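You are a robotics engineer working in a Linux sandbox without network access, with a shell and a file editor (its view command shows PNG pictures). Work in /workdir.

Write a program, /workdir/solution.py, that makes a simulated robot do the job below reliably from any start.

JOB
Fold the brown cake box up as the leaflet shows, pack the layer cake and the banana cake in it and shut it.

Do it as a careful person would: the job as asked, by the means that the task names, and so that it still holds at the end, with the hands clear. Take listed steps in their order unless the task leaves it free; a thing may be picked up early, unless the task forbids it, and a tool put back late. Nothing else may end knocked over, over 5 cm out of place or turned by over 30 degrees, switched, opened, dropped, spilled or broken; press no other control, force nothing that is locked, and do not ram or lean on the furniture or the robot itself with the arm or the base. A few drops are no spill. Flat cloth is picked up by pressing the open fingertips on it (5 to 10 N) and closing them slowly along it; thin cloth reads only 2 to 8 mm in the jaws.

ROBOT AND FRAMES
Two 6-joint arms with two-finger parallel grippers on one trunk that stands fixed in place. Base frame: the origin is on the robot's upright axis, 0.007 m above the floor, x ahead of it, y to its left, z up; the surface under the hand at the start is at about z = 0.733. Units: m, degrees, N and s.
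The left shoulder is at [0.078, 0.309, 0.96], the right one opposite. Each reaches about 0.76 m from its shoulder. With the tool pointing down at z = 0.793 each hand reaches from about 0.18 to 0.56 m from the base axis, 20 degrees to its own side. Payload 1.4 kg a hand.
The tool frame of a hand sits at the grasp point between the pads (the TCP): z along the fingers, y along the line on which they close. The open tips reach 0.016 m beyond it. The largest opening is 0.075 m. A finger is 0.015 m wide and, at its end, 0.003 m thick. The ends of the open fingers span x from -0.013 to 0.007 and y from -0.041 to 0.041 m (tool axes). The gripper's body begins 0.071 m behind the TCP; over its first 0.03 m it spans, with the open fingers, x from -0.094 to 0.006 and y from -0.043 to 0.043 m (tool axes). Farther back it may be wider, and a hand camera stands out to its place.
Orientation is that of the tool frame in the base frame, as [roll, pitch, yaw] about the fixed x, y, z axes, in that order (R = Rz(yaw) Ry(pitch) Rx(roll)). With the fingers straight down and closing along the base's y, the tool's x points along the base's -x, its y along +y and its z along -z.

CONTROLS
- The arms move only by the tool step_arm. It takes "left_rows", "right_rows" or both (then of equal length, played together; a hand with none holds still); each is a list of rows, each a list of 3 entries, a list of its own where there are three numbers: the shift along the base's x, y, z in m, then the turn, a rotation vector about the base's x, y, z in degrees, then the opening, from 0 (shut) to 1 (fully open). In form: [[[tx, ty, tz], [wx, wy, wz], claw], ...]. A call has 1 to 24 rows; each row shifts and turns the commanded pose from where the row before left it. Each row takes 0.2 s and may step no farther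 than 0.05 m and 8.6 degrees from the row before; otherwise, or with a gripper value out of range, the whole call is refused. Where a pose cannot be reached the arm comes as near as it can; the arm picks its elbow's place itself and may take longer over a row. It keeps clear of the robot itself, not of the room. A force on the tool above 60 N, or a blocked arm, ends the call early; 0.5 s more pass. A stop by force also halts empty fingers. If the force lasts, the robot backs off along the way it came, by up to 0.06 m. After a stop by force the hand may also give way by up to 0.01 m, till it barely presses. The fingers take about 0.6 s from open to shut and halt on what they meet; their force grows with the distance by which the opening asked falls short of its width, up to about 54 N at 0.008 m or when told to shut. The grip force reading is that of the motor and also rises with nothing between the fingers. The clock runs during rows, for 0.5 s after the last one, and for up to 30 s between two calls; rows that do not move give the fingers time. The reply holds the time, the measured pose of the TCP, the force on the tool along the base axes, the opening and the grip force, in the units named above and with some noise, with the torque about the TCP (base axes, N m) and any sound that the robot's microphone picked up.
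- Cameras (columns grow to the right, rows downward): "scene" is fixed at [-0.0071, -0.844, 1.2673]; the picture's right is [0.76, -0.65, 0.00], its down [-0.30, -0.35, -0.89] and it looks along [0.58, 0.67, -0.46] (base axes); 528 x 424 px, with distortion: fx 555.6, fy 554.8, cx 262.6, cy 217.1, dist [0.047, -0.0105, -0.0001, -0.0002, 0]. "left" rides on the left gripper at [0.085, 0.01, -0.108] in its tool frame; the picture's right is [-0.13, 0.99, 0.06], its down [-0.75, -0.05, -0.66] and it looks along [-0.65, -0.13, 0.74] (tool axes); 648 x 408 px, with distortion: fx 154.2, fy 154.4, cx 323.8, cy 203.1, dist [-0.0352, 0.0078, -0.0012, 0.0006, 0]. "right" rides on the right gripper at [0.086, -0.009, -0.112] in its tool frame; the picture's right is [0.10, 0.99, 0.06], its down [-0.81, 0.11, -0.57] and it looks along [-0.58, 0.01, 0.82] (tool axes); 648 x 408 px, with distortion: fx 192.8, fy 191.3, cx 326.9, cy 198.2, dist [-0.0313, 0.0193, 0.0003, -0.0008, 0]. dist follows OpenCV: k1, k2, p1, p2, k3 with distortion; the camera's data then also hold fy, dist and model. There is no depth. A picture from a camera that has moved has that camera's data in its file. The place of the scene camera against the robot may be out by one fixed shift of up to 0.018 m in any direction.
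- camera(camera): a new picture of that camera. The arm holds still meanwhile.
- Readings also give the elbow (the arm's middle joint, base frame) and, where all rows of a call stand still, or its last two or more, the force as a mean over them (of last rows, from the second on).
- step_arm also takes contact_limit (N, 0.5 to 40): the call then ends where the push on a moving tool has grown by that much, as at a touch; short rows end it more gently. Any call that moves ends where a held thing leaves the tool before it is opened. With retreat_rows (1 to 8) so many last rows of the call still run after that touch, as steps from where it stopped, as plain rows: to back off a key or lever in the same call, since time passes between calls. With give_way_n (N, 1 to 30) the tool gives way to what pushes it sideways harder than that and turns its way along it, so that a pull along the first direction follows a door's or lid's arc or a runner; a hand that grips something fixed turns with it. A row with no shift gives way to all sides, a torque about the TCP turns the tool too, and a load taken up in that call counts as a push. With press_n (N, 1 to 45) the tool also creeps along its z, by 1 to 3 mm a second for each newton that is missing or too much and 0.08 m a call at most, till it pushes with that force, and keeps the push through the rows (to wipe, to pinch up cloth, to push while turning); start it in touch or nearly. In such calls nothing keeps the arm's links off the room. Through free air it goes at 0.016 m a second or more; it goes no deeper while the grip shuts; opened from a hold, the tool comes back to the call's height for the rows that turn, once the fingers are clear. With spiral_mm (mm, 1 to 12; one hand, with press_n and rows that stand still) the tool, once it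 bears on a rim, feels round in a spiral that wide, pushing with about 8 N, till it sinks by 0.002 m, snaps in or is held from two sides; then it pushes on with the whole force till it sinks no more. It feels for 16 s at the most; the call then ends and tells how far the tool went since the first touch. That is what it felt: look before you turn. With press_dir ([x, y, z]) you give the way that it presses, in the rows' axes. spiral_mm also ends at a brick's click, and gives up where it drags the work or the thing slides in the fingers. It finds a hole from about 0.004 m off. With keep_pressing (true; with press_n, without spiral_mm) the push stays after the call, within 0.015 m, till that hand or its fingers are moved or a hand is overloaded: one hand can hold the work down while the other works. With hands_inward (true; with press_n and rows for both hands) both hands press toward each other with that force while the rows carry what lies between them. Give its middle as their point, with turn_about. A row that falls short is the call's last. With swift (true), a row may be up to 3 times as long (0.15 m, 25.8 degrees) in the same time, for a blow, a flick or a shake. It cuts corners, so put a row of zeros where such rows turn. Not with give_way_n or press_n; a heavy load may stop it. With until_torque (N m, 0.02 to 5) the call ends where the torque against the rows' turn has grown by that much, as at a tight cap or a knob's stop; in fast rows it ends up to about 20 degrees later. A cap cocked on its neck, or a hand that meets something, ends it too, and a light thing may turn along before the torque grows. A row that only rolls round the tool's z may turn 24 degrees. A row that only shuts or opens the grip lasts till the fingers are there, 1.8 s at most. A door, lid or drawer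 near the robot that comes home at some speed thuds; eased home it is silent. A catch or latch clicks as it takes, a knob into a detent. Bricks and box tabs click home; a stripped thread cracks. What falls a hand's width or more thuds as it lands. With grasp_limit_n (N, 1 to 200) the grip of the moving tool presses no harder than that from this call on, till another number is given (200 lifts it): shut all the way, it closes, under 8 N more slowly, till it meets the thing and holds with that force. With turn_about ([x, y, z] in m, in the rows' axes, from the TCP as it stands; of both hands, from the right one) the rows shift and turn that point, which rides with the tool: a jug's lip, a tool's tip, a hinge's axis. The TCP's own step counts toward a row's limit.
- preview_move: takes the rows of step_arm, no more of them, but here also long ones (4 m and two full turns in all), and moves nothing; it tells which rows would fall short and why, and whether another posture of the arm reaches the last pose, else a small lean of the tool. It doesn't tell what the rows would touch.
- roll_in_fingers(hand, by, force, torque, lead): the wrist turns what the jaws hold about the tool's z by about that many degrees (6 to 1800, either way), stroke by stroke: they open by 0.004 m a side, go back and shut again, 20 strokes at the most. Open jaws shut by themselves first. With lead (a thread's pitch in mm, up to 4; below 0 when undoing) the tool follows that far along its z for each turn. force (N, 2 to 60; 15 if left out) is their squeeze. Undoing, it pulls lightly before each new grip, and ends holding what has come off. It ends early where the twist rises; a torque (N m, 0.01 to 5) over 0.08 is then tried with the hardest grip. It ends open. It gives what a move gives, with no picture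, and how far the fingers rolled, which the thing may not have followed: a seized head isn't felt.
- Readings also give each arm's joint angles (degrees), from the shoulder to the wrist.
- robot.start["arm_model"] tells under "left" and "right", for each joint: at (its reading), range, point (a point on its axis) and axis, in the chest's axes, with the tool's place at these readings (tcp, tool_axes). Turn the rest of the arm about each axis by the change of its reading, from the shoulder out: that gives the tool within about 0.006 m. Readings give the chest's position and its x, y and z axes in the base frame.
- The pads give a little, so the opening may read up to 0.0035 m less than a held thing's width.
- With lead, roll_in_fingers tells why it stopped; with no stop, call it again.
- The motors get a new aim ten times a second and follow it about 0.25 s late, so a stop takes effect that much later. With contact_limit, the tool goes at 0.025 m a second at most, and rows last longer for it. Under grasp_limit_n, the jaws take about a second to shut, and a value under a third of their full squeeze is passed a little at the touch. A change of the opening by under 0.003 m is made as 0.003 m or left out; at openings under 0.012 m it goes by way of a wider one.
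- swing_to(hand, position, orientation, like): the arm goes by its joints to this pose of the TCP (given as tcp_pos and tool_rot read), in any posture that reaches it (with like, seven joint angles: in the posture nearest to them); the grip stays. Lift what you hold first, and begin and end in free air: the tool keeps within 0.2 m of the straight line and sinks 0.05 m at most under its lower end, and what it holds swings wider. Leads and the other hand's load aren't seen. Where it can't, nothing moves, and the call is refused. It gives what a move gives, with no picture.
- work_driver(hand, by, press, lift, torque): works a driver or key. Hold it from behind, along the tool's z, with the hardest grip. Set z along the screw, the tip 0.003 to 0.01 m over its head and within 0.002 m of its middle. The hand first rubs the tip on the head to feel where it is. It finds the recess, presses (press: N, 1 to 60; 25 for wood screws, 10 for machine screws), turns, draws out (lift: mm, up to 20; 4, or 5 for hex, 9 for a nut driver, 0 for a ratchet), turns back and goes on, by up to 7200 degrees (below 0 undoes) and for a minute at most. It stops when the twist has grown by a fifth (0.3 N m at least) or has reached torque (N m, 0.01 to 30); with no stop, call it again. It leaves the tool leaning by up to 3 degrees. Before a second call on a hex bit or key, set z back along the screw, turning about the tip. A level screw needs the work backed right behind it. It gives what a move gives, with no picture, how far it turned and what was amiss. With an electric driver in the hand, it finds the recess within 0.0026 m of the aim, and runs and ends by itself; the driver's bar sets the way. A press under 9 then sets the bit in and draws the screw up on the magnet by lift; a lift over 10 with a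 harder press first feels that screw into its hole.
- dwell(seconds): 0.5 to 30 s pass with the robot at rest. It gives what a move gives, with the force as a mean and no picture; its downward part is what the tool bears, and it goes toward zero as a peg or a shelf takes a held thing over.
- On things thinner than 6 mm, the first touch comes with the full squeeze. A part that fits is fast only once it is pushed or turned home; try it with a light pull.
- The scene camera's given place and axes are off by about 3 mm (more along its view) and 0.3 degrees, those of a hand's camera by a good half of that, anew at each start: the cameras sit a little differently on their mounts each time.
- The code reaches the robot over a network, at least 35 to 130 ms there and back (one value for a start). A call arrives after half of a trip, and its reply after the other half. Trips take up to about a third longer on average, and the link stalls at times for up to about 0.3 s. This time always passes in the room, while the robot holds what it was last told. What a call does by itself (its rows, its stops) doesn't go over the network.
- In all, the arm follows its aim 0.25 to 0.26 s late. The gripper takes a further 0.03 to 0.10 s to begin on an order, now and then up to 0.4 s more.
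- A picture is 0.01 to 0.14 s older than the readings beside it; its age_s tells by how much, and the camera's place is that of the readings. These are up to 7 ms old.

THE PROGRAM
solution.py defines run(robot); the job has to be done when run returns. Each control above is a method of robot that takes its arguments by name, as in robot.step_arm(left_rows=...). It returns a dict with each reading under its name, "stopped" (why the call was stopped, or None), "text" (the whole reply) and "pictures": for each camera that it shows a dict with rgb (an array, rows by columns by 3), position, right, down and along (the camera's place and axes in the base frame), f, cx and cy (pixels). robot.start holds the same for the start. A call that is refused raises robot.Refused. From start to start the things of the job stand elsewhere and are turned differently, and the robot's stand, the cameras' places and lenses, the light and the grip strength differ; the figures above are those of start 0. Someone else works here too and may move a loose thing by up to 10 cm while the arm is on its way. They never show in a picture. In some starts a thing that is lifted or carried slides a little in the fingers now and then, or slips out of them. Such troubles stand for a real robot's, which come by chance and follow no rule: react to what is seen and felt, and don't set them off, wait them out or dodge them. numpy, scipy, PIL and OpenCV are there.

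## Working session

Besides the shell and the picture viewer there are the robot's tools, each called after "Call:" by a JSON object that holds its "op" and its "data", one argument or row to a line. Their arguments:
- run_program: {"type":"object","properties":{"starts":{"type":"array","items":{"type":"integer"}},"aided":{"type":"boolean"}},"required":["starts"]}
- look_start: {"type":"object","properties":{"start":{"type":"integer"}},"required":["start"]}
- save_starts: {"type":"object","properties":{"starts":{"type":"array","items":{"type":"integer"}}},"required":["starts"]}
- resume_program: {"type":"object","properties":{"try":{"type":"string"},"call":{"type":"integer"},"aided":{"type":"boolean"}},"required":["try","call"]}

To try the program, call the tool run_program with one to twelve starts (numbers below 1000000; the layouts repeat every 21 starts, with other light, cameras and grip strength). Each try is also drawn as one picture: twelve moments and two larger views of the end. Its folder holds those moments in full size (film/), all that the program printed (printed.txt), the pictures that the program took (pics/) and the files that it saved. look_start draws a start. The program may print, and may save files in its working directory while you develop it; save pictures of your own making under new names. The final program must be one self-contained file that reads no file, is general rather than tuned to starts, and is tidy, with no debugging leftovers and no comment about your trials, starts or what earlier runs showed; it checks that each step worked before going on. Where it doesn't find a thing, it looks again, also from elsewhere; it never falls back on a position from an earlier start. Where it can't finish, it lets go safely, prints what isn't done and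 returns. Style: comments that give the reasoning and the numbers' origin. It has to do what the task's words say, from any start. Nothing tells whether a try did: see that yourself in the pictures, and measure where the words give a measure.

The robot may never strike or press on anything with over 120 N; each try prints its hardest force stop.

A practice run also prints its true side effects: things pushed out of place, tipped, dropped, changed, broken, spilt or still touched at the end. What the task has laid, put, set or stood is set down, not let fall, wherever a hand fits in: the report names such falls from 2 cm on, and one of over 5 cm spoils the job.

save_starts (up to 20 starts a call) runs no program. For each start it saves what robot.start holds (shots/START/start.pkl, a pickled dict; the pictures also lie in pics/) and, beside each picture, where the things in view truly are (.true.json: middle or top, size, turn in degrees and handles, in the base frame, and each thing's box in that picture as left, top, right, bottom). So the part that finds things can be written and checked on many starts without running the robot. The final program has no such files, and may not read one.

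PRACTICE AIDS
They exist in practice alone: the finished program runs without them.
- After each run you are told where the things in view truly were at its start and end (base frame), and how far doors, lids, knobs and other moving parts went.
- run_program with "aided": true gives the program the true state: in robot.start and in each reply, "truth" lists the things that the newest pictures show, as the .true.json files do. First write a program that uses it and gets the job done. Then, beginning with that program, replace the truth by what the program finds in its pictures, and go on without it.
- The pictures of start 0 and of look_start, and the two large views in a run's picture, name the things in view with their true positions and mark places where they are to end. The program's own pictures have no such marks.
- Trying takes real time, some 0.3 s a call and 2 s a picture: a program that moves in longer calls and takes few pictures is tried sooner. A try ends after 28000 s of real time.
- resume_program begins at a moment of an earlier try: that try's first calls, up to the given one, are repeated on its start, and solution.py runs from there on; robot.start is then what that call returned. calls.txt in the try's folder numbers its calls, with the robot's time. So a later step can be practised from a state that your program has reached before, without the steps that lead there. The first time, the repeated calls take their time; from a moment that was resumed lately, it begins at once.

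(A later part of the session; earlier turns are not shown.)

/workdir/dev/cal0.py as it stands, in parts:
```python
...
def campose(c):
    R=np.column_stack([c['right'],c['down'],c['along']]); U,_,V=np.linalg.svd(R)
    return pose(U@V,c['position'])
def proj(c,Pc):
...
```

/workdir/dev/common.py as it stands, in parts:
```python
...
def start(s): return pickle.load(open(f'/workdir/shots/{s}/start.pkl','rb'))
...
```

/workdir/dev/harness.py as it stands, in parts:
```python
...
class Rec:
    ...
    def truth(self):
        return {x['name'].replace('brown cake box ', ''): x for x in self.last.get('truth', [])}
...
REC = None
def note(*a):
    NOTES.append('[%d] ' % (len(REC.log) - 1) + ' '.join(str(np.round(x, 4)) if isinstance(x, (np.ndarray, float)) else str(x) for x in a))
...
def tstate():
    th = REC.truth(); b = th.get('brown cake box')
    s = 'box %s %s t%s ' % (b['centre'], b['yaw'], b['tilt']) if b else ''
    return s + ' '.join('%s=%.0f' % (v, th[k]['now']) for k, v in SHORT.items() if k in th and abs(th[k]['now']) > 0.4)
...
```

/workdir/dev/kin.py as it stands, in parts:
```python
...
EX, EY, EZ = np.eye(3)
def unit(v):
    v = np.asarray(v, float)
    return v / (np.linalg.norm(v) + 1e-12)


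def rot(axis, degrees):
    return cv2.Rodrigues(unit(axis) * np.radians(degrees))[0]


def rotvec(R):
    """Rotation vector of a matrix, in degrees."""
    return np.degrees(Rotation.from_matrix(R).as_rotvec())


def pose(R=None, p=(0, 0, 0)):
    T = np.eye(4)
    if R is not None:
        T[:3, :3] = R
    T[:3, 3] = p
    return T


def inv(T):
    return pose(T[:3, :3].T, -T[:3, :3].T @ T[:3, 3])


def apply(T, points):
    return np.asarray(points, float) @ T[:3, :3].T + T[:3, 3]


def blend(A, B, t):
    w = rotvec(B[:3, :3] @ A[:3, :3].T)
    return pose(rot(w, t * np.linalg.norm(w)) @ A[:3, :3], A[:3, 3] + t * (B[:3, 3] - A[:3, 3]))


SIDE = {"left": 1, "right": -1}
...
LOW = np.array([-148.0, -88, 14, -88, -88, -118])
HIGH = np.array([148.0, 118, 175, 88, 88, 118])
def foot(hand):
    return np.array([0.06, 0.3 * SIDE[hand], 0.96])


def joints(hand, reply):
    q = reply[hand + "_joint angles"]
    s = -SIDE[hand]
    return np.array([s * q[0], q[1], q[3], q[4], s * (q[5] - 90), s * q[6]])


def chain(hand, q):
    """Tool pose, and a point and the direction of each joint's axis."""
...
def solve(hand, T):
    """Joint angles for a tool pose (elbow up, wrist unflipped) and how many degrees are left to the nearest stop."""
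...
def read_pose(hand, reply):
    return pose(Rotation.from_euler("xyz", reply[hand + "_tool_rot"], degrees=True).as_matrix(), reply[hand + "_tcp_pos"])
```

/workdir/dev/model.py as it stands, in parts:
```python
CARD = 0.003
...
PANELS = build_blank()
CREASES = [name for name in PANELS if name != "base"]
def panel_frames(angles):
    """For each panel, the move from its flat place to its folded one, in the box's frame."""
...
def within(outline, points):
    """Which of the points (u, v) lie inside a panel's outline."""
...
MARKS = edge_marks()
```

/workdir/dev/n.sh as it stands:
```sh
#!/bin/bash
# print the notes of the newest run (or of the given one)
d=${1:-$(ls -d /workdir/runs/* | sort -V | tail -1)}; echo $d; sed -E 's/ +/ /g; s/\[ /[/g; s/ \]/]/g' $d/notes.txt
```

View /tmp/a.png

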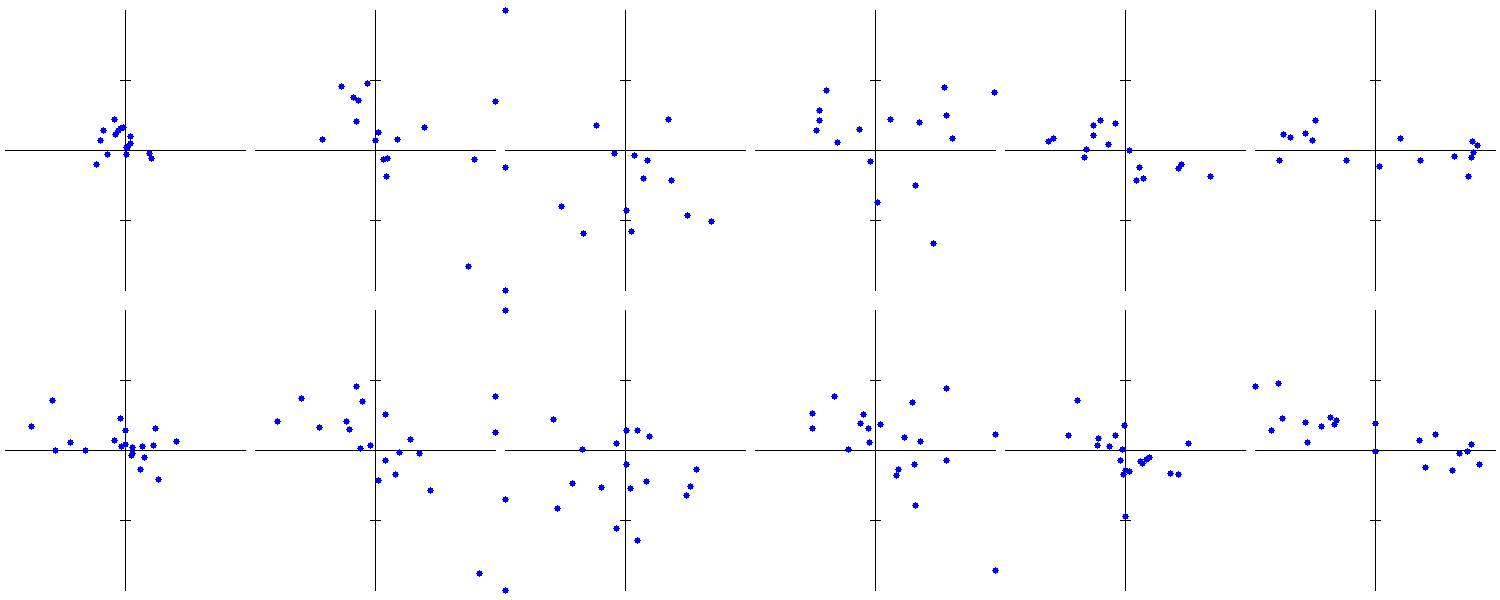

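```bash
cd /workdir/dev; cat > est.py <<'EOF'


def twist(x):
    """A small move from three shifts (mm) and three turns (degrees)."""
    return pose(cv2.Rodrigues(np.radians(x[3:6]))[0], np.asarray(x[:3]) / 1000)


def sample(image, px):
    return cv2.remap(image, px[..., 0].astype(np.float32), px[..., 1].astype(np.float32), cv2.INTER_LINEAR,
                     borderMode=cv2.BORDER_REPLICATE)


class View:
    """One picture, with its lens and the arms' joint angles at that moment."""

    def __init__(self, name, data, angles):
        self.name, self.data, self.q = name, data, angles
        U, _, V = np.linalg.svd(np.column_stack([data["right"], data["down"], data["along"]]))
        self.read = pose(U @ V, data["position"])
        self.rgb = cv2.GaussianBlur(np.asarray(data["rgb"], np.float32), (0, 0), 0.6)
        self.size = np.array(self.rgb.shape[1::-1])
        self.hue = np.log((self.rgb[..., [0, 2]] + 8) / (self.rgb[..., [1]] + 8))
        self.card = self.dark = None
        self.slack = np.zeros(6)

    def project(self, P):
        d = self.data
        z = np.maximum(P[..., 2], 1e-3)
        x, y = P[..., 0] / z, P[..., 1] / z
        k1, k2, p1, p2, k3 = d.get("dist", np.zeros(5))
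        r2 = np.minimum(x * x + y * y, 7.0)
        g = 1 + r2 * (k1 + r2 * (k2 + r2 * k3))
        return np.stack([d["cx"] + d["f"] * (x * g + 2 * p1 * x * y + p2 * (r2 + 2 * x * x)),
                         d["cy"] + d.get("fy", d["f"]) * (y * g + p1 * (r2 + 2 * y * y) + 2 * p2 * x * y)], -1)

    def shows(self, P, border=4):
        px = self.project(P)
        return ((px > border) & (px < self.size - 1 - border)).all(-1) & (np.hypot(P[..., 0], P[..., 1]) < 2.3 * (P[..., 2] - 0.01))

    def learn_card(self, px):
        """Learns the card's colour in this picture from pixels that should show card."""
        hue, red = sample(self.hue, px[None])[0], sample(self.rgb, px[None])[0, :, 0]
        good = (hue[:, 0] - hue[:, 1] > 0.2) & (red > 70)
        if good.sum() < 10:
            return False
        tone, level = np.median(hue[good], 0), np.median(red[good])
        self.card = (np.exp(-0.5 * (((self.hue - tone) / [0.07, 0.12]) ** 2).sum(-1) ** 1.5) * (self.rgb[..., 0] > 0.45 * level)).astype(np.float32)
        dark = (self.rgb.max(-1) < 0.45 * level).astype(np.uint8)
        self.dark = cv2.dilate(cv2.erode(dark, np.ones((4, 4))), np.ones((9, 9))).astype(np.float32)
        return True


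FACES = {name: (lambda g: g[within(p[3], g)])(np.mgrid[-0.15:0.15:0.012, -0.34:0.2:0.012, 0:1].reshape(3, -1).T)
         for name, p in PANELS.items()}


class Belief:
    """What is known of the arms' and cameras' errors and of the box: a Kalman filter, in mm and degrees."""
    ARM = {"left": slice(0, 22), "right": slice(22, 44)}
    SCENE, BOX, FOLDS = slice(44, 50), slice(50, 56), slice(56, 56 + len(CREASES))
    SLACK = 0.15

    def __init__(self):
        arm = [2, 2, 2, 2.5, 2.5, 2.5] + [5, 5, 5, 1, 1, 1] + [2, 2, 3.5, 0.2, 0.2, 0.2] + [0.5, 0.5, 0.7, 0.4]
        sigma = arm * 2 + [10, 10, 10, 0.3, 0.3, 0.3] + [30, 30, 15, 0.01, 0.01, 5] + [0.01] * len(CREASES)
        self.x, self.cov = np.zeros(len(sigma)), np.diag(np.square(sigma))

    def box(self, x=None):
        b = (self.x if x is None else x)[self.BOX]
        return pose(rot(EX, b[3]) @ rot(EY, b[4]) @ rot(EZ, b[5]), b[:3] / 1000)

    def folds(self, x=None):
        return dict(zip(CREASES, (self.x if x is None else x)[self.FOLDS]))

    def correction(self, hand, q, x=None, slack=0.0):
        """The move from where the hand is read to where it is."""
        e = (self.x if x is None else x)[self.ARM[hand]]
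        lean = np.sin(np.radians([q[1], q[1] + q[2], q[1] + q[2] + q[3], q[4]]))
        at = pose(None, foot(hand))
        true = chain(hand, q + e[:6] + np.r_[0, e[18:] * lean, 0] + slack)[0]
        return at @ twist(e[6:12]) @ inv(at) @ true @ inv(chain(hand, q)[0])

    def camera(self, view, x=None, slack=None):
        x = self.x if x is None else x
        if view.name == "scene":
            return view.read @ twist(x[self.SCENE])
        slack = view.slack if slack is None else slack
        return self.correction(view.name, view.q[view.name], x, slack) @ view.read @ twist(x[self.ARM[view.name]][12:18])

    def camera_slopes(self, view, x):
        """How points in the camera's frame shift and turn with each state and with each joint's slack."""
        n = len(x)
        part = self.SCENE if view.name == "scene" else self.ARM[view.name]
        C, slopes = self.camera(view, x), np.zeros((6, n + 6))
        for i in [*range(part.start, part.stop), *range(n, n + 6)]:
            y = np.r_[x, view.slack]
            y[i] += 0.01
            D = inv(self.camera(view, y[:n], y[n:])) @ C
            slopes[:, i] = np.r_[D[:3, 3], D[2, 1], D[0, 2], D[1, 0]] / 0.01
        return slopes

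    def edges(self, view, x, reach):
        """Looks across each visible edge of the model for the card's edge; gives the misses (px) and their slopes."""
        B, C = self.box(x), self.camera(view, x)
        T = inv(C) @ B
        P = np.vstack([m[0][~m[2]] for m in MARKS.values()]); O = np.vstack([m[1][~m[2]] for m in MARKS.values()])
        k = ~np.any([within(p[3], P + 0.006 * O) for p in PANELS.values()], 0); P = P[k] + [0, 0, CARD / 2]; O = O[k]
        k = view.shows(apply(T, P)); P, O = P[k], O[k]
        if len(P) < 10:
            return np.zeros(0), np.zeros((0, len(x) + 6))
        Pc = apply(T, P); px = view.project(Pc)
        t = view.project(apply(T, P + 1e-4 * np.cross(EZ, O))) - px; o = view.project(apply(T, P + 1e-4 * O)) - px
        n = np.stack([t[:, 1], -t[:, 0]], 1); n /= np.linalg.norm(n, axis=1)[:, None] + 1e-12; n *= np.sign((n * o).sum(1))[:, None]
        d = np.arange(-reach - 3, reach + 3.1, 0.5); pts = px[:, None] + d[None, :, None] * n[:, None]
        l = sample(view.card, pts); col = sample(view.rgb, pts); dk = sample(view.dark, pts)[:, 6:-6]
        step = l[:, 1:-11] * (1 - l[:, 11:-1]); gr = np.linalg.norm(col[:, 5:-7] - col[:, 7:-5], axis=-1)
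        sc = step * gr ** (0.3 if reach > 6 else 1) * (dk < 0.5); j = np.clip(sc.argmax(1), 1, sc.shape[1] - 2); i = np.arange(len(j))
        a, b, c = gr[i, j - 1], gr[i, j], gr[i, j + 1]
        r = d[6:-6][j] + 0.5 * np.clip(0.5 * (a - c) / np.minimum(a - 2 * b + c, -1e-3), -1, 1); ok = (step[i, j] > 0.3) & (sc[i, j] > 0)
        G = np.stack([((view.project(Pc + 1e-5 * e) - px) * n).sum(1) / 1e-5 for e in np.eye(3)], 1)
        J = np.hstack([G, np.cross(Pc, G)]) @ view.slopes
        Gw = G @ C[:3, :3].T
        J[:, self.BOX] = np.hstack([Gw / 1000, np.radians(np.cross(P @ B[:3, :3].T, Gw))])
        return r[ok], J[ok]

    def update(self, views, reaches=(25, 25, 16, 10, 6, 4, 3, 3)):
        n, x = len(self.x), self.x.copy()
        usable = []
        for view in views:
            frames = panel_frames(self.folds())
            P = apply(inv(self.camera(view)) @ self.box(), np.vstack([apply(frames[k], FACES[k]) for k in PANELS]))
            P = P[view.shows(P)]
            if len(P) > 10 and view.learn_card(view.project(P)):
                view.slopes = self.camera_slopes(view, x)
                usable.append(view)
        views = usable
        prior = np.eye(n + 6 * len(views)) / self.SLACK ** 2
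        prior[:n, :n] = np.linalg.inv(self.cov)
        y = np.zeros(len(prior))
        for reach in reaches:
            misses, slopes = [np.zeros(0)], [np.zeros((0, len(y)))]
            for k, view in enumerate(views):
                r, J = self.edges(view, x, reach)
                wide = np.zeros((len(r), len(y)))
                wide[:, :n], wide[:, n + 6 * k:n + 6 * k + 6] = J[:, :n], J[:, n:]
                misses.append(r)
                slopes.append(wide)
            J = np.vstack(slopes)
            r = np.concatenate(misses) + J @ y
            for it in range(6):
                w = 1 / (1 + ((r - J @ y) / max(0.7, reach / (1.5 + it))) ** 2) ** 2 / max(1.0, reach / 4) ** 2
                A = J.T @ (J * w[:, None]) + prior
                y = np.linalg.solve(A, J.T @ (w * r))
            x = self.x + y[:n]
            for k, view in enumerate(views):
                view.slack = y[n + 6 * k:n + 6 * k + 6]
        good = np.abs(r - J @ y) < 1.0
        if good.sum() > 30 and good.mean() > 0.6:
            self.x, self.cov = x, np.linalg.inv(A)[:n, :n]
        return good.sum(), len(good)
EOF
cat > rig.py <<'EOF'


STIFF = np.array([80.0, 80, 80, 10, 10, 10])
TIP = np.array([0, 0, 0.016])
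JAWS = 0.075


def aim(z, y):
    """Tool axes with the fingers along z, closing as nearly along y as that allows."""
    z = unit(z)
    y = unit(np.asarray(y, float) - np.dot(y, z) * z)
    return np.column_stack([np.cross(y, z), y, z])


def placed(R, point, at=TIP):
    """The tool pose that puts the tool's point `at` on `point`."""
    return pose(R, np.asarray(point, float) - R @ at)


class Rig:
    def __init__(self, robot):
        self.robot, self.belief = robot, Belief()
        self.reply = robot.start
        self.command = {h: read_pose(h, robot.start) for h in SIDE}
        self.goal = dict(self.command)
        self.push = {h: np.zeros(3) for h in SIDE}
        self.trim = {h: np.zeros(6) for h in SIDE}
        self.gap = {h: JAWS for h in SIDE}

    def q(self, hand):
        return joints(hand, self.reply)

    def tool(self, hand):
        return self.belief.correction(hand, self.q(hand)) @ read_pose(hand, self.reply)

    def view(self, name):
        return View(name, self.robot.camera(camera=name)["pictures"][name], {h: self.q(h) for h in SIDE})

    def joints_for(self, hand, T):
        q, room = solve(hand, T)
        for _ in range(2):
            q, room = solve(hand, inv(self.belief.correction(hand, q)) @ T)
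        return q, room

    def order(self, hand, T, push):
        q, room = self.joints_for(hand, T)
        if room < 1: note('MARGIN', hand, room, q)
        M, points, axes = chain(hand, q)
        torque = np.cross(axes, apply(M, TIP) - points) @ push
        return chain(hand, np.clip(q + self.trim[hand] + np.degrees(torque / STIFF), LOW + 0.5, HIGH - 0.5))[0]

    def move(self, hand, path=None, gap=None, push=None, speed=0.15, **options):
        return self.moves({hand: (path, gap, push)}, speed, **options)

    def moves(self, plans, speed=0.15, **options):
        """Each hand goes through its poses, openings and pushes; the hands keep in step, pose by pose."""
        legs = max(len(p) if isinstance(p, list) else 1 for plan in plans.values() for p in plan)
        def spread(value, now):
            return value if isinstance(value, list) else [now if value is None else value] * legs
        plans = {h: list(zip(spread(T, self.goal[h]), spread(g, self.gap[h]), spread(f, self.push[h]))) for h, (T, g, f) in plans.items()}
        rows = {h: [] for h in plans}
        for leg in range(legs):
            n = 1
            for h in plans:
                A, T = self.goal[h], plans[h][leg][0]
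                n = max(n, np.linalg.norm((T - A)[:3, 3]) / (0.2 * speed), np.linalg.norm(rotvec(T[:3, :3] @ A[:3, :3].T)) / min(7.5, 80 * speed))
            n = int(np.ceil(n))
            for i in range(1, n + 1):
                orders, k = {}, 1
                for h in plans:
                    T, gap, push = plans[h][leg]
                    M = self.order(h, blend(self.goal[h], T, i / n), self.push[h] + (push - self.push[h]) * i / n)
                    shift, turn = (M - self.command[h])[:3, 3], rotvec(M[:3, :3] @ self.command[h][:3, :3].T)
                    k = max(k, int(np.linalg.norm(shift) / 0.049) + 1, int(np.linalg.norm(turn) / 8.5) + 1)
                    orders[h], self.command[h] = (shift, turn, self.gap[h] + (gap - self.gap[h]) * i / n), M
                for h, (shift, turn, gap) in orders.items():
                    rows[h] += [[(shift / k).tolist(), (turn / k).tolist(), float(np.clip(gap / JAWS, 0, 1))]] * k
            for h in plans:
                self.goal[h], self.gap[h], self.push[h] = plans[h][leg]
        for i in range(0, len(rows[h]), 24):
            self.reply = r = self.robot.step_arm(**{h + "_rows": rows[h][i:i + 24] for h in rows}, **options)
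            extra = [l for l in r['text'].split('\n') if not l.startswith(('left_', 'right_', 'chest', 'time_s')) and 'joints allow' not in l]
            if extra or r['stopped']: note('!!', r['stopped'], extra)
        return self.reply

    def settle(self, hand, within=0.0008, rounds=4):
        """Trims the order till the hand, in free air, is where it should be."""
        for _ in range(rounds):
            miss = apply(self.tool(hand), TIP) - apply(self.goal[hand], TIP)
            if np.linalg.norm(miss) < within:
                break
            self.trim[hand] = np.clip(self.trim[hand] + self.joints_for(hand, self.goal[hand])[0] - solve(hand, read_pose(hand, self.reply))[0], -2.5, 2.5)
            self.move(hand)
EOF
cat > x.py <<'EOF'

def tbox():
    th = REC.truth(); b = th['brown cake box']; yaw = b['yaw'] + 180
    yaw = (yaw + 180) % 360 - 180
    pts = [(np.array(th[k]['pivot']) - b['centre'], a) for k, a in (('left side', 0), ('front wall', 90), ('right side', 180), ('back wall', 270)) if k in th]
    d = [((np.degrees(np.arctan2(p[1], p[0])) - a - yaw + 180) % 360 - 180) for p, a in pts]
    return np.r_[np.array(b['centre']) * 1000, 0, 0, yaw + np.sum(d) / (len(d) + 1)]
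def mm(*p): return np.array(p, float) / 1000
def say(rig, h, s, pt=TIP, B=None):
    B = rig.B if B is None else B
    note(s, h[0], 'goal', np.round(apply(inv(B) @ rig.goal[h], pt) * 1000).astype(int), 'is', np.round(apply(inv(B) @ rig.tool(h), pt) * 1000, 1),
         'w', round(rig.reply[h + '_grip_width'] * 1000, 1), tstate())
def calibrate(robot):
    rig = Rig(robot); bel = rig.belief
    bel.x[bel.BOX] = tbox()
    q = {h: rig.q(h) for h in SIDE}
    for n in ('scene', 'right', 'left'):
        bel.update([View(n, robot.start['pictures'][n], q)])
    D = np.diag([-1., 1, -1]); res = []
    for h in ('left', 'right'):
        rig.goal[h] = home = rig.tool(h)
    rig.move('right', pose(D, [0.3, -0.42, 0.92]))
    for h in ('left', 'right'):
        b = bel.box()[:3, 3] + [0, 0.1 if h == 'left' else -0.08, 0]
        az = np.degrees(np.arctan2(*(b - foot(h))[1::-1]))
        for yaw, pitch, roll, z, back in [(0, -10, 0, .15, .06), (60, -5, 25, .08, .04), (50, -25, -25, .12, .05), (-60, -5, -25, .09, .04), (-50, -25, 25, .07, .08), (0, 15, 0, .08, .1)]:
            R = rot(EZ, az) @ rot(EY, pitch) @ rot(EX, roll) @ rot(EZ, yaw) @ D
            T = pose(R, b + [0, 0, z] - back * rot(EZ, az)[:, 0])
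            for _ in range(40):
                qq, m = rig.joints_for(h, T)
                if m > 6 and qq[2] > 50: break
                T[:3, 3] -= 0.01 * rot(EZ, az)[:, 0]
            rig.move(h, T, speed=0.2)
            res.append('%d/%d' % bel.update([rig.view(h)]))
        rig.move(h, pose(D, [0.33, 0.2 * SIDE[h], 0.9]))
    note(' '.join(res)); note('box', np.round(bel.x[bel.BOX], 1), 'true', np.round(tbox(), 1))
    rig.B = bel.box()
    return rig
EOF
cat > e3.py <<'EOF'
def main(robot):
    rig=calibrate(robot); B=rig.B; Z=np.zeros(3)
    W=lambda R,p,at=TIP: B@placed(R,mm(*p),at)
    R=aim([0,0,-1],[0,1,0]); 
    RL=aim([0.6,-0.6,-1],[1,0.3,0])
    rig.move('right',W(R,(-160,-50,60)),0)
    rig.move('left',W(RL,(-10,70,50)),0)
    rig.move('left',W(RL,(-10,70,2)),speed=0.05); say(rig,'left','touch')
    rig.move('left',push=-6*EZ); say(rig,'left','hold')
    for tilt in (0,):
        R=aim([np.tan(np.radians(tilt)),0,-1],[1,0,0]); pt=np.array([0,0.003,0.016])
        rig.move('right',W(R,(-152,-50,30),pt))
        rig.move('right',W(R,(-152,-50,5),pt),speed=0.05); say(rig,'right','over',pt)
        rig.settle('right'); say(rig,'right','settled',pt)
        for z in (2,0,-2,-4,-6):
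            rig.move('right',W(R,(-152,-50,z),pt)); say(rig,'right','down',pt)
        rig.view('right'); rig.view('scene')
        for f in (1,2,3,4):
            rig.move('right',W(R,(-145,-50,-4),pt),push=B[:3,0]*f); say(rig,'right','in',pt)
        for a in (-2,0,3,6,10,15,20,25,30,40):
            c,s=np.cos(np.radians(a)),np.sin(np.radians(a))
            rig.move('right',W(R,(-91.4-53.4*c,-50,53.4*s),pt),push=B[:3,0]*3); say(rig,'right','up',pt)
        rig.view('right'); rig.view('scene')
        rig.move('right',push=Z)
    for a in [60,90,110,130,150]:
        p=lambda a:[-91.4-35*np.cos(np.radians(a)),-50,35*np.sin(np.radians(a))]
        rig.move('right',[W(R,p(b),pt) for b in range(40,a+1,10)]); say(rig,'right','bend%d'%a,pt)
        rig.move('right',[W(R,p(b),pt) for b in range(a,49,-10)]+[W(R,(-160,-50,15),pt)]); say(rig,'right','free',pt)
        rig.view('scene')
    robot.dwell(seconds=10); note(tstate())
    robot.dwell(seconds=30); note(tstate())
EOF
cat > b.sh <<'EOF'
#!/bin/bash
cd /workdir/dev; cat kin.py model.py est.py rig.py harness.py x.py $@ > ../solution.py; python3 -c "import sys; sys.path.insert(0,'..'); import solution"; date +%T
EOF
chmod +x b.sh; ./b.sh e3.py
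```

```text
08:05:06
```

Call:
{"op": "run_program", "data": {
  "starts": [4],
  "aided": true
}}

```text
start 4: the program ran to its end; ended at 133 s after 75 calls; force stops 0; side effects: order box is still touched; picture: runs/006_start4/film.png
truly, at the start (base frame, m): brown cake box middle [0.497, -0.177, 0.749], turned 174.0 degrees; layer cake middle [0.594, 0.111, 0.763], turned -118.0 degrees; brown cake box inside top [0.497, -0.178, 0.75], turned 174.0 degrees; banana cake middle [0.424, 0.081, 0.763], turned 56.0 degrees; brown cake box right side middle [0.38, -0.165, 0.749], turned to 0.0 degrees (shut 90.0, open 0.0); brown cake box right back ear middle [0.369, -0.272, 0.749], turned to 0.0 degrees (shut 90.0, open 0.0); brown cake box right front ear middle [0.39, -0.058, 0.749], turned to -0.0 degrees (shut 90.0, open 0.0); brown cake box back wall middle [0.487, -0.284, 0.749], turned to -0.0 degrees (shut 90.0, open 0.0); brown cake box right lid wing middle [0.369, -0.38, 0.749], turned to 0.0 degrees (shut 90.0, open 0.0); brown cake box front wall middle [0.508, -0.069, 0.749], turned to -0.0 degrees (shut 90.0, open 0.0); brown cake box wall top middle [0.511, -0.039, 0.749], turned to -0.0 degrees (shut 90.0, open 0.0); brown cake box lid middle [0.477, -0.387, 0.749], turned to 0.0 degrees (shut 90.0, open 0.0); brown cake box inner wall middle [0.514, -0.01, 0.749], turned to -0.0 degrees (shut 90.0, open 0.0); brown cake box left side middle [0.615, -0.188, 0.749], turned to 0.0 degrees (shut 90.0, open 0.0); brown cake box left back ear middle [0.604, -0.295, 0.749], turned to 0.0 degrees (shut 90.0, open 0.0); brown cake box left front ear middle [0.625, -0.081, 0.749], turned to -0.0 degrees (shut 90.0, open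 0.0)
truly, at the end (base frame, m): brown cake box middle [0.504, -0.174, 0.749], turned 177.0 degrees; layer cake middle [0.594, 0.111, 0.763], turned -118.0 degrees; brown cake box inside top [0.504, -0.176, 0.75], turned 177.0 degrees; banana cake middle [0.424, 0.081, 0.763], turned 56.0 degrees; brown cake box front wall middle [0.51, -0.066, 0.749], turned to 0.1 degrees (shut 90.0, open 0.0); brown cake box wall top middle [0.512, -0.036, 0.749], turned to -0.0 degrees (shut 90.0, open 0.0); brown cake box right side middle [0.386, -0.167, 0.749], turned to 1.2 degrees (shut 90.0, open 0.0); brown cake box right back ear middle [0.38, -0.275, 0.749], turned to 0.0 degrees (shut 90.0, open 0.0); brown cake box inner wall middle [0.513, -0.007, 0.749], turned to -0.0 degrees (shut 90.0, open 0.0); brown cake box right front ear middle [0.392, -0.06, 0.749], turned to 0.0 degrees (shut 90.0, open 0.0); brown cake box left front ear middle [0.628, -0.074, 0.749], turned to 0.1 degrees (shut 90.0, open 0.0); brown cake box left side middle [0.622, -0.181, 0.749], turned to 0.0 degrees (shut 90.0, open 0.0); brown cake box right lid wing middle [0.384, -0.382, 0.749], turned to 0.0 degrees (shut 90.0, open 0.0); brown cake box back wall middle [0.497, -0.282, 0.749], turned to -0.1 degrees (shut 90.0, open 0.0); brown cake box left back ear middle [0.615, -0.288, 0.749], turned to -0.0 degrees (shut 90.0, open 0.0); brown cake box lid middle [0.491, -0.385, 0.749], turned to 0.1 degrees (shut 90.0, open 0.0)
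truly, parts that move: brown cake box right side turns from 90 (shut) to 0 (open) degrees: 0 at the start, 0 to 2.4 on the way, 1.2 at the end; brown cake box right back ear turns from 90 (shut) to 0 (open) degrees: 0 at the start, 0 to 0 on the way, 0 at the end; brown cake box right front ear turns from 90 (shut) to 0 (open) degrees: -0 at the start, -0 to -0 on the way, 0 at the end; brown cake box back wall turns from 90 (shut) to 0 (open) degrees: -0 at the start, -0.1 to -0 on the way, -0.1 at the end; brown cake box right lid wing turns from 90 (shut) to 0 (open) degrees: 0 at the start, 0 to 0 on the way, 0 at the end; brown cake box front wall turns from 90 (shut) to 0 (open) degrees: -0 at the start, -0 to 0.1 on the way, 0.1 at the end; brown cake box wall top turns from 90 (shut) to 0 (open) degrees: -0 at the start, -0 to -0 on the way, -0 at the end; brown cake box lid turns from 90 (shut) to 0 (open) degrees: 0 at the start, 0 to 0.1 on the way, 0.1 at the end
```

```bash
/workdir/dev/n.sh
```

```text
/workdir/runs/006_start4
[27] 167/183 81/95 199/222 154/179 69/76 109/121 152/160 129/134 156/165 63/74 128/135 111/121
[27] box [499.8 -178.5 744.4 0. 0. -5.6] true [497. -177. 749. 0. 0. -5.7]
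[30] touch l goal [-10 70 2] is [-6.8 70.1 6.7] w 0.0 box [0.497, -0.177, 0.749] 174.0 t0 
[31] hold l goal [-10 70 2] is [-8.1 71.6 5.2] w 0.0 box [0.497, -0.177, 0.749] 174.0 t0 
[33] over r goal [-152 -50 5] is [-151.1 -49.5 5.6] w 0.0 box [0.497, -0.177, 0.749] 174.0 t0 
[34] settled r goal [-152 -50 5] is [-151.5 -49.8 5.5] w 0.0 box [0.497, -0.177, 0.749] 174.0 t0 
[35] down r goal [-152 -50 2] is [-152. -49.8 3.] w 0.0 box [0.497, -0.177, 0.749] 174.0 t0 
[36] down r goal [-152 -50 0] is [-151.5 -49.5 1.3] w 0.0 box [0.497, -0.177, 0.749] 174.0 t0 
[37] down r goal [-152 -50 -2] is [-151.5 -49.5 0.2] w 0.0 box [0.497, -0.177, 0.749] 174.0 t0 
[38] down r goal [-152 -50 -4] is [-151.5 -49.6 0.1] w 0.0 box [0.497, -0.177, 0.749] 174.0 t0 
[39] down r goal [-152 -50 -6] is [-151.4 -49.4 0.1] w 0.0 box [0.497, -0.177, 0.749] 174.0 t0 
[42] in r goal [-145 -50 -4] is [-150.7 -49.9 -0.] w 0.0 box [0.497, -0.177, 0.749] 174.0 t0 
[43] in r goal [-145 -50 -4] is [-149.8 -50.1 0.8] w 0.0 box [0.497, -0.177, 0.749] 174.0 t0 
[44] in r goal [-145 -50 -4] is [-139.9 -49.4 0.9] w 0.0 box [0.499, -0.176, 0.749] 175.0 t0 
[45] in r goal [-145 -50 -4] is [-134.4 -50.6 0.9] w 0.0 box [0.504, -0.174, 0.749] 177.0 t0 
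[46] up r goal [-145 -50 -2] is [-135. -50.3 1.2] w 0.0 box [0.504, -0.174, 0.749] 177.0 t0 
[47] up r goal [-145 -50 0] is [-134.8 -50.6 1.3] w 0.0 box [0.504, -0.174, 0.749] 177.0 t0 
[48] up r goal [-145 -50 3] is [-135.3 -49.6 1.5] w 0.0 box [0.504, -0.174, 0.749] 177.0 t0 RS=1
[49] up r goal [-145 -50 6] is [-134.9 -49.5 4.3] w 0.0 box [0.504, -0.174, 0.749] 177.0 t0 RS=2
[50] up r goal [-144 -50 9] is [-122.7 -48.3 12.8] w 0.0 box [0.504, -0.174, 0.749] 177.0 t0 RS=1
[51] up r goal [-143 -50 14] is [-118.5 -47. 18.] w 0.0 box [0.504, -0.174, 0.749] 177.0 t0 RS=1
[52] up r goal [-142 -50 18] is [-116.5 -46.5 21.6] w 0.0 box [0.504, -0.174, 0.749] 177.0 t0 RS=1
[53] up r goal [-140 -50 23] is [-115.7 -46.1 25.8] w 0.0 box [0.504, -0.174, 0.749] 177.0 t0 RS=1
[54] up r goal [-138 -50 27] is [-112.9 -46.8 30.4] w 0.0 box [0.504, -0.174, 0.749] 177.0 t0 RS=1
[55] up r goal [-132 -50 34] is [-107.6 -47.2 37.9] w 0.0 box [0.504, -0.174, 0.749] 177.0 t0 RS=1
[59] bend60 r goal [-109 -50 30] is [-109.7 -50.7 30.4] w 0.0 box [0.504, -0.174, 0.749] 177.0 t0 RS=1
[60] free r goal [-160 -50 15] is [-162.4 -51.4 12.7] w 0.0 box [0.504, -0.174, 0.749] 177.0 t0 RS=1
[62] bend90 r goal [-91 -50 35] is [-91.1 -50.3 34.9] w 0.0 box [0.504, -0.174, 0.749] 177.0 t0 RS=1
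[63] free r goal [-160 -50 15] is [-161.9 -52.8 13.2] w 0.0 box [0.504, -0.174, 0.749] 177.0 t0 RS=1
[65] bend110 r goal [-79 -50 33] is [-79.1 -50.3 33.4] w 0.0 box [0.504, -0.174, 0.749] 177.0 t0 RS=1
[66] free r goal [-160 -50 15] is [-160.6 -51.8 12.7] w 0.0 box [0.504, -0.174, 0.749] 177.0 t0 RS=1
[68] bend130 r goal [-69 -50 27] is [-68.9 -50.5 26.7] w 0.0 box [0.504, -0.174, 0.749] 177.0 t0 RS=1
[69] free r goal [-160 -50 15] is [-160.5 -52.5 13.2] w 0.0 box [0.504, -0.174, 0.749] 177.0 t0 RS=1
[71] bend150 r goal [-61 -50 17] is [-63.8 -51.3 18.4] w 0.0 box [0.504, -0.174, 0.749] 177.0 t0 RS=1
[72] free r goal [-160 -50 15] is [-161. -50.7 11.3] w 0.0 box [0.504, -0.174, 0.749] 177.0 t0 RS=1
[74] box [0.504, -0.174, 0.749] 177.0 t0 RS=1
[75] box [0.504, -0.174, 0.749] 177.0 t0 RS=1
```

```bash
cd /workdir/dev; cat > e3.py <<'EOF'
def main(robot):
    rig=calibrate(robot); B=rig.B; Z=np.zeros(3); V=50
    W=lambda R,p,at=TIP: B@placed(R,mm(*p),at)
    R=aim([0,0,-1],[0,1,0]); 
    RL=aim([0.5,-0.8,-1],[1,0.3,0])
    R=aim([np.tan(np.radians(30)),0.3,-1],[1,0,0]); pt=np.array([0,0.003,0.016])
    rig.move('right',W(R,(-170,V,60)),0)
    rig.move('left',W(RL,(-10,V,50)),0)
    rig.move('left',W(RL,(-10,V,4)),speed=0.05); say(rig,'left','touch')
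    rig.move('left',push=-14*EZ); say(rig,'left','hold')
    for tilt,F in ((30,3),(30,6),(45,6)):
        R=aim([np.tan(np.radians(tilt)),0,-1],[1,0,0]); pt=np.array([0,0.003,0.016]); z0=6*np.sin(np.radians(tilt))
        rig.move('right',W(R,(-152,V,30),pt))
        rig.move('right',W(R,(-150,V,5+z0),pt),speed=0.05)
        rig.settle('right'); say(rig,'right','settled',pt)
        for z in (1,-1,-3):
            rig.move('right',W(R,(-150,V,z+z0),pt)); say(rig,'right','down',pt)
        rig.view('right'); rig.view('scene')
        for f in (F/3,F*2/3,F):
            rig.move('right',W(R,(-145,V,-3+z0),pt),push=B[:3,0]*f); say(rig,'right','in',pt)
        for a in (0,3,6,10,15,20,30,40):
            c,s=np.cos(np.radians(a)),np.sin(np.radians(a))
            rig.move('right',W(R,(-91.4-53.4*c,V,53.4*s+z0),pt)); say(rig,'right','up',pt)
        rig.view('right'); rig.view('scene')
        rig.move('right',push=Z)
        if robot.truth()['right side']['now']>15: break
    rig.move('right',W(R,(-160,V,15),pt)); say(rig,'right','free',pt)
    R=aim([0.8,0,-1],[1,0,0])
    rig.move('left',push=Z); rig.move('left',[W(RL,(-10,V,20)),W(RL,(10,70,20)),W(RL,(10,70,4))],speed=0.05); rig.move('left',push=-14*EZ)
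    for a in [60,90,110,130,150]:
        p=lambda a:[-91.4-42*np.cos(np.radians(a)),0,42*np.sin(np.radians(a))]
        rig.move('right',[W(R,p(b),pt) for b in range(20,a+1,10)]); say(rig,'right','bend%d'%a,pt)
        rig.move('right',[W(R,p(b),pt) for b in range(a,49,-10)]+[W(R,(-160,0,15),pt)]); say(rig,'right','free',pt)
        rig.view('scene')
    robot.dwell(seconds=10); note(tstate())
    robot.dwell(seconds=30); note(tstate())
EOF
./b.sh e3.py
```

```text
08:07:55
```

Call:
{"op": "run_program", "data": {
  "starts": [4],
  "aided": true
}}

```text
start 4: the program ran to its end; ended at 177 s after 127 calls; force stops 0; side effects: order box is still touched; picture: runs/007_start4/film.png
truly, at the start (base frame, m): brown cake box middle [0.497, -0.177, 0.749], turned 174.0 degrees; layer cake middle [0.594, 0.111, 0.763], turned -118.0 degrees; brown cake box inside top [0.497, -0.178, 0.75], turned 174.0 degrees; banana cake middle [0.424, 0.081, 0.763], turned 56.0 degrees; brown cake box right side middle [0.38, -0.165, 0.749], turned to 0.0 degrees (shut 90.0, open 0.0); brown cake box right back ear middle [0.369, -0.272, 0.749], turned to 0.0 degrees (shut 90.0, open 0.0); brown cake box right front ear middle [0.39, -0.058, 0.749], turned to -0.0 degrees (shut 90.0, open 0.0); brown cake box back wall middle [0.487, -0.284, 0.749], turned to -0.0 degrees (shut 90.0, open 0.0); brown cake box right lid wing middle [0.369, -0.38, 0.749], turned to 0.0 degrees (shut 90.0, open 0.0); brown cake box front wall middle [0.508, -0.069, 0.749], turned to -0.0 degrees (shut 90.0, open 0.0); brown cake box wall top middle [0.511, -0.039, 0.749], turned to -0.0 degrees (shut 90.0, open 0.0); brown cake box lid middle [0.477, -0.387, 0.749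], turned to 0.0 degrees (shut 90.0, open 0.0); brown cake box inner wall middle [0.514, -0.01, 0.749], turned to -0.0 degrees (shut 90.0, open 0.0); brown cake box left side middle [0.615, -0.188, 0.749], turned to 0.0 degrees (shut 90.0, open 0.0); brown cake box left back ear middle [0.604, -0.295, 0.749], turned to 0.0 degrees (shut 90.0, open 0.0); brown cake box left front ear middle [0.625, -0.081, 0.749], turned to -0.0 degrees (shut 90.0, open 0.0)
truly, at the end (base frame, m): brown cake box middle [0.499, -0.177, 0.749], turned 175.0 degrees; layer cake middle [0.594, 0.111, 0.763], turned -118.0 degrees; brown cake box inside top [0.499, -0.179, 0.75], turned 175.0 degrees; banana cake middle [0.424, 0.081, 0.763], turned 56.0 degrees; brown cake box front wall middle [0.509, -0.069, 0.749], turned to 0.0 degrees (shut 90.0, open 0.0); brown cake box right side middle [0.381, -0.167, 0.749], turned to -0.0 degrees (shut 90.0, open 0.0); brown cake box wall top middle [0.511, -0.04, 0.749], turned to -0.0 degrees (shut 90.0, open 0.0); brown cake box inner wall middle [0.514, -0.01, 0.749], turned to -0.0 degrees (shut 90.0, open 0.0); brown cake box left front ear middle [0.626, -0.081, 0.749], turned to 0.0 degrees (shut 90.0, open 0.0); brown cake box right back ear middle [0.372, -0.274, 0.749], turned to 0.0 degrees (shut 90.0, open 0.0); brown cake box right front ear middle [0.391, -0.06, 0.749], turned to 0.0 degrees (shut 90.0, open 0.0); brown cake box left side middle [0.617, -0.188, 0.749], turned to 0.0 degrees (shut 90.0, open 0.0); brown cake box back wall middle [0.49, -0.285, 0.749], turned to 0.0 degrees (shut 90.0, open 0.0); brown cake box left back ear middle [0.607, -0.295, 0.749], turned to -0.0 degrees (shut 90.0, open 0.0); brown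 cake box right lid wing middle [0.373, -0.381, 0.749], turned to 0.0 degrees (shut 90.0, open 0.0); brown cake box lid middle [0.48, -0.388, 0.749], turned to -0.0 degrees (shut 90.0, open 0.0)
truly, parts that move: brown cake box right side turns from 90 (shut) to 0 (open) degrees: 0 at the start, 0 to 0 on the way, -0 at the end; brown cake box right back ear turns from 90 (shut) to 0 (open) degrees: 0 at the start, 0 to 0 on the way, 0 at the end; brown cake box right front ear turns from 90 (shut) to 0 (open) degrees: -0 at the start, -0 to -0 on the way, 0 at the end; brown cake box back wall turns from 90 (shut) to 0 (open) degrees: -0 at the start, -0 to -0 on the way, 0 at the end; brown cake box right lid wing turns from 90 (shut) to 0 (open) degrees: 0 at the start, 0 to 0 on the way, 0 at the end; brown cake box front wall turns from 90 (shut) to 0 (open) degrees: -0 at the start, -0 to -0 on the way, 0 at the end; brown cake box wall top turns from 90 (shut) to 0 (open) degrees: -0 at the start, -0 to -0 on the way, -0 at the end; brown cake box lid turns from 90 (shut) to 0 (open) degrees: 0 at the start, 0 to 0 on the way, -0 at the end
```

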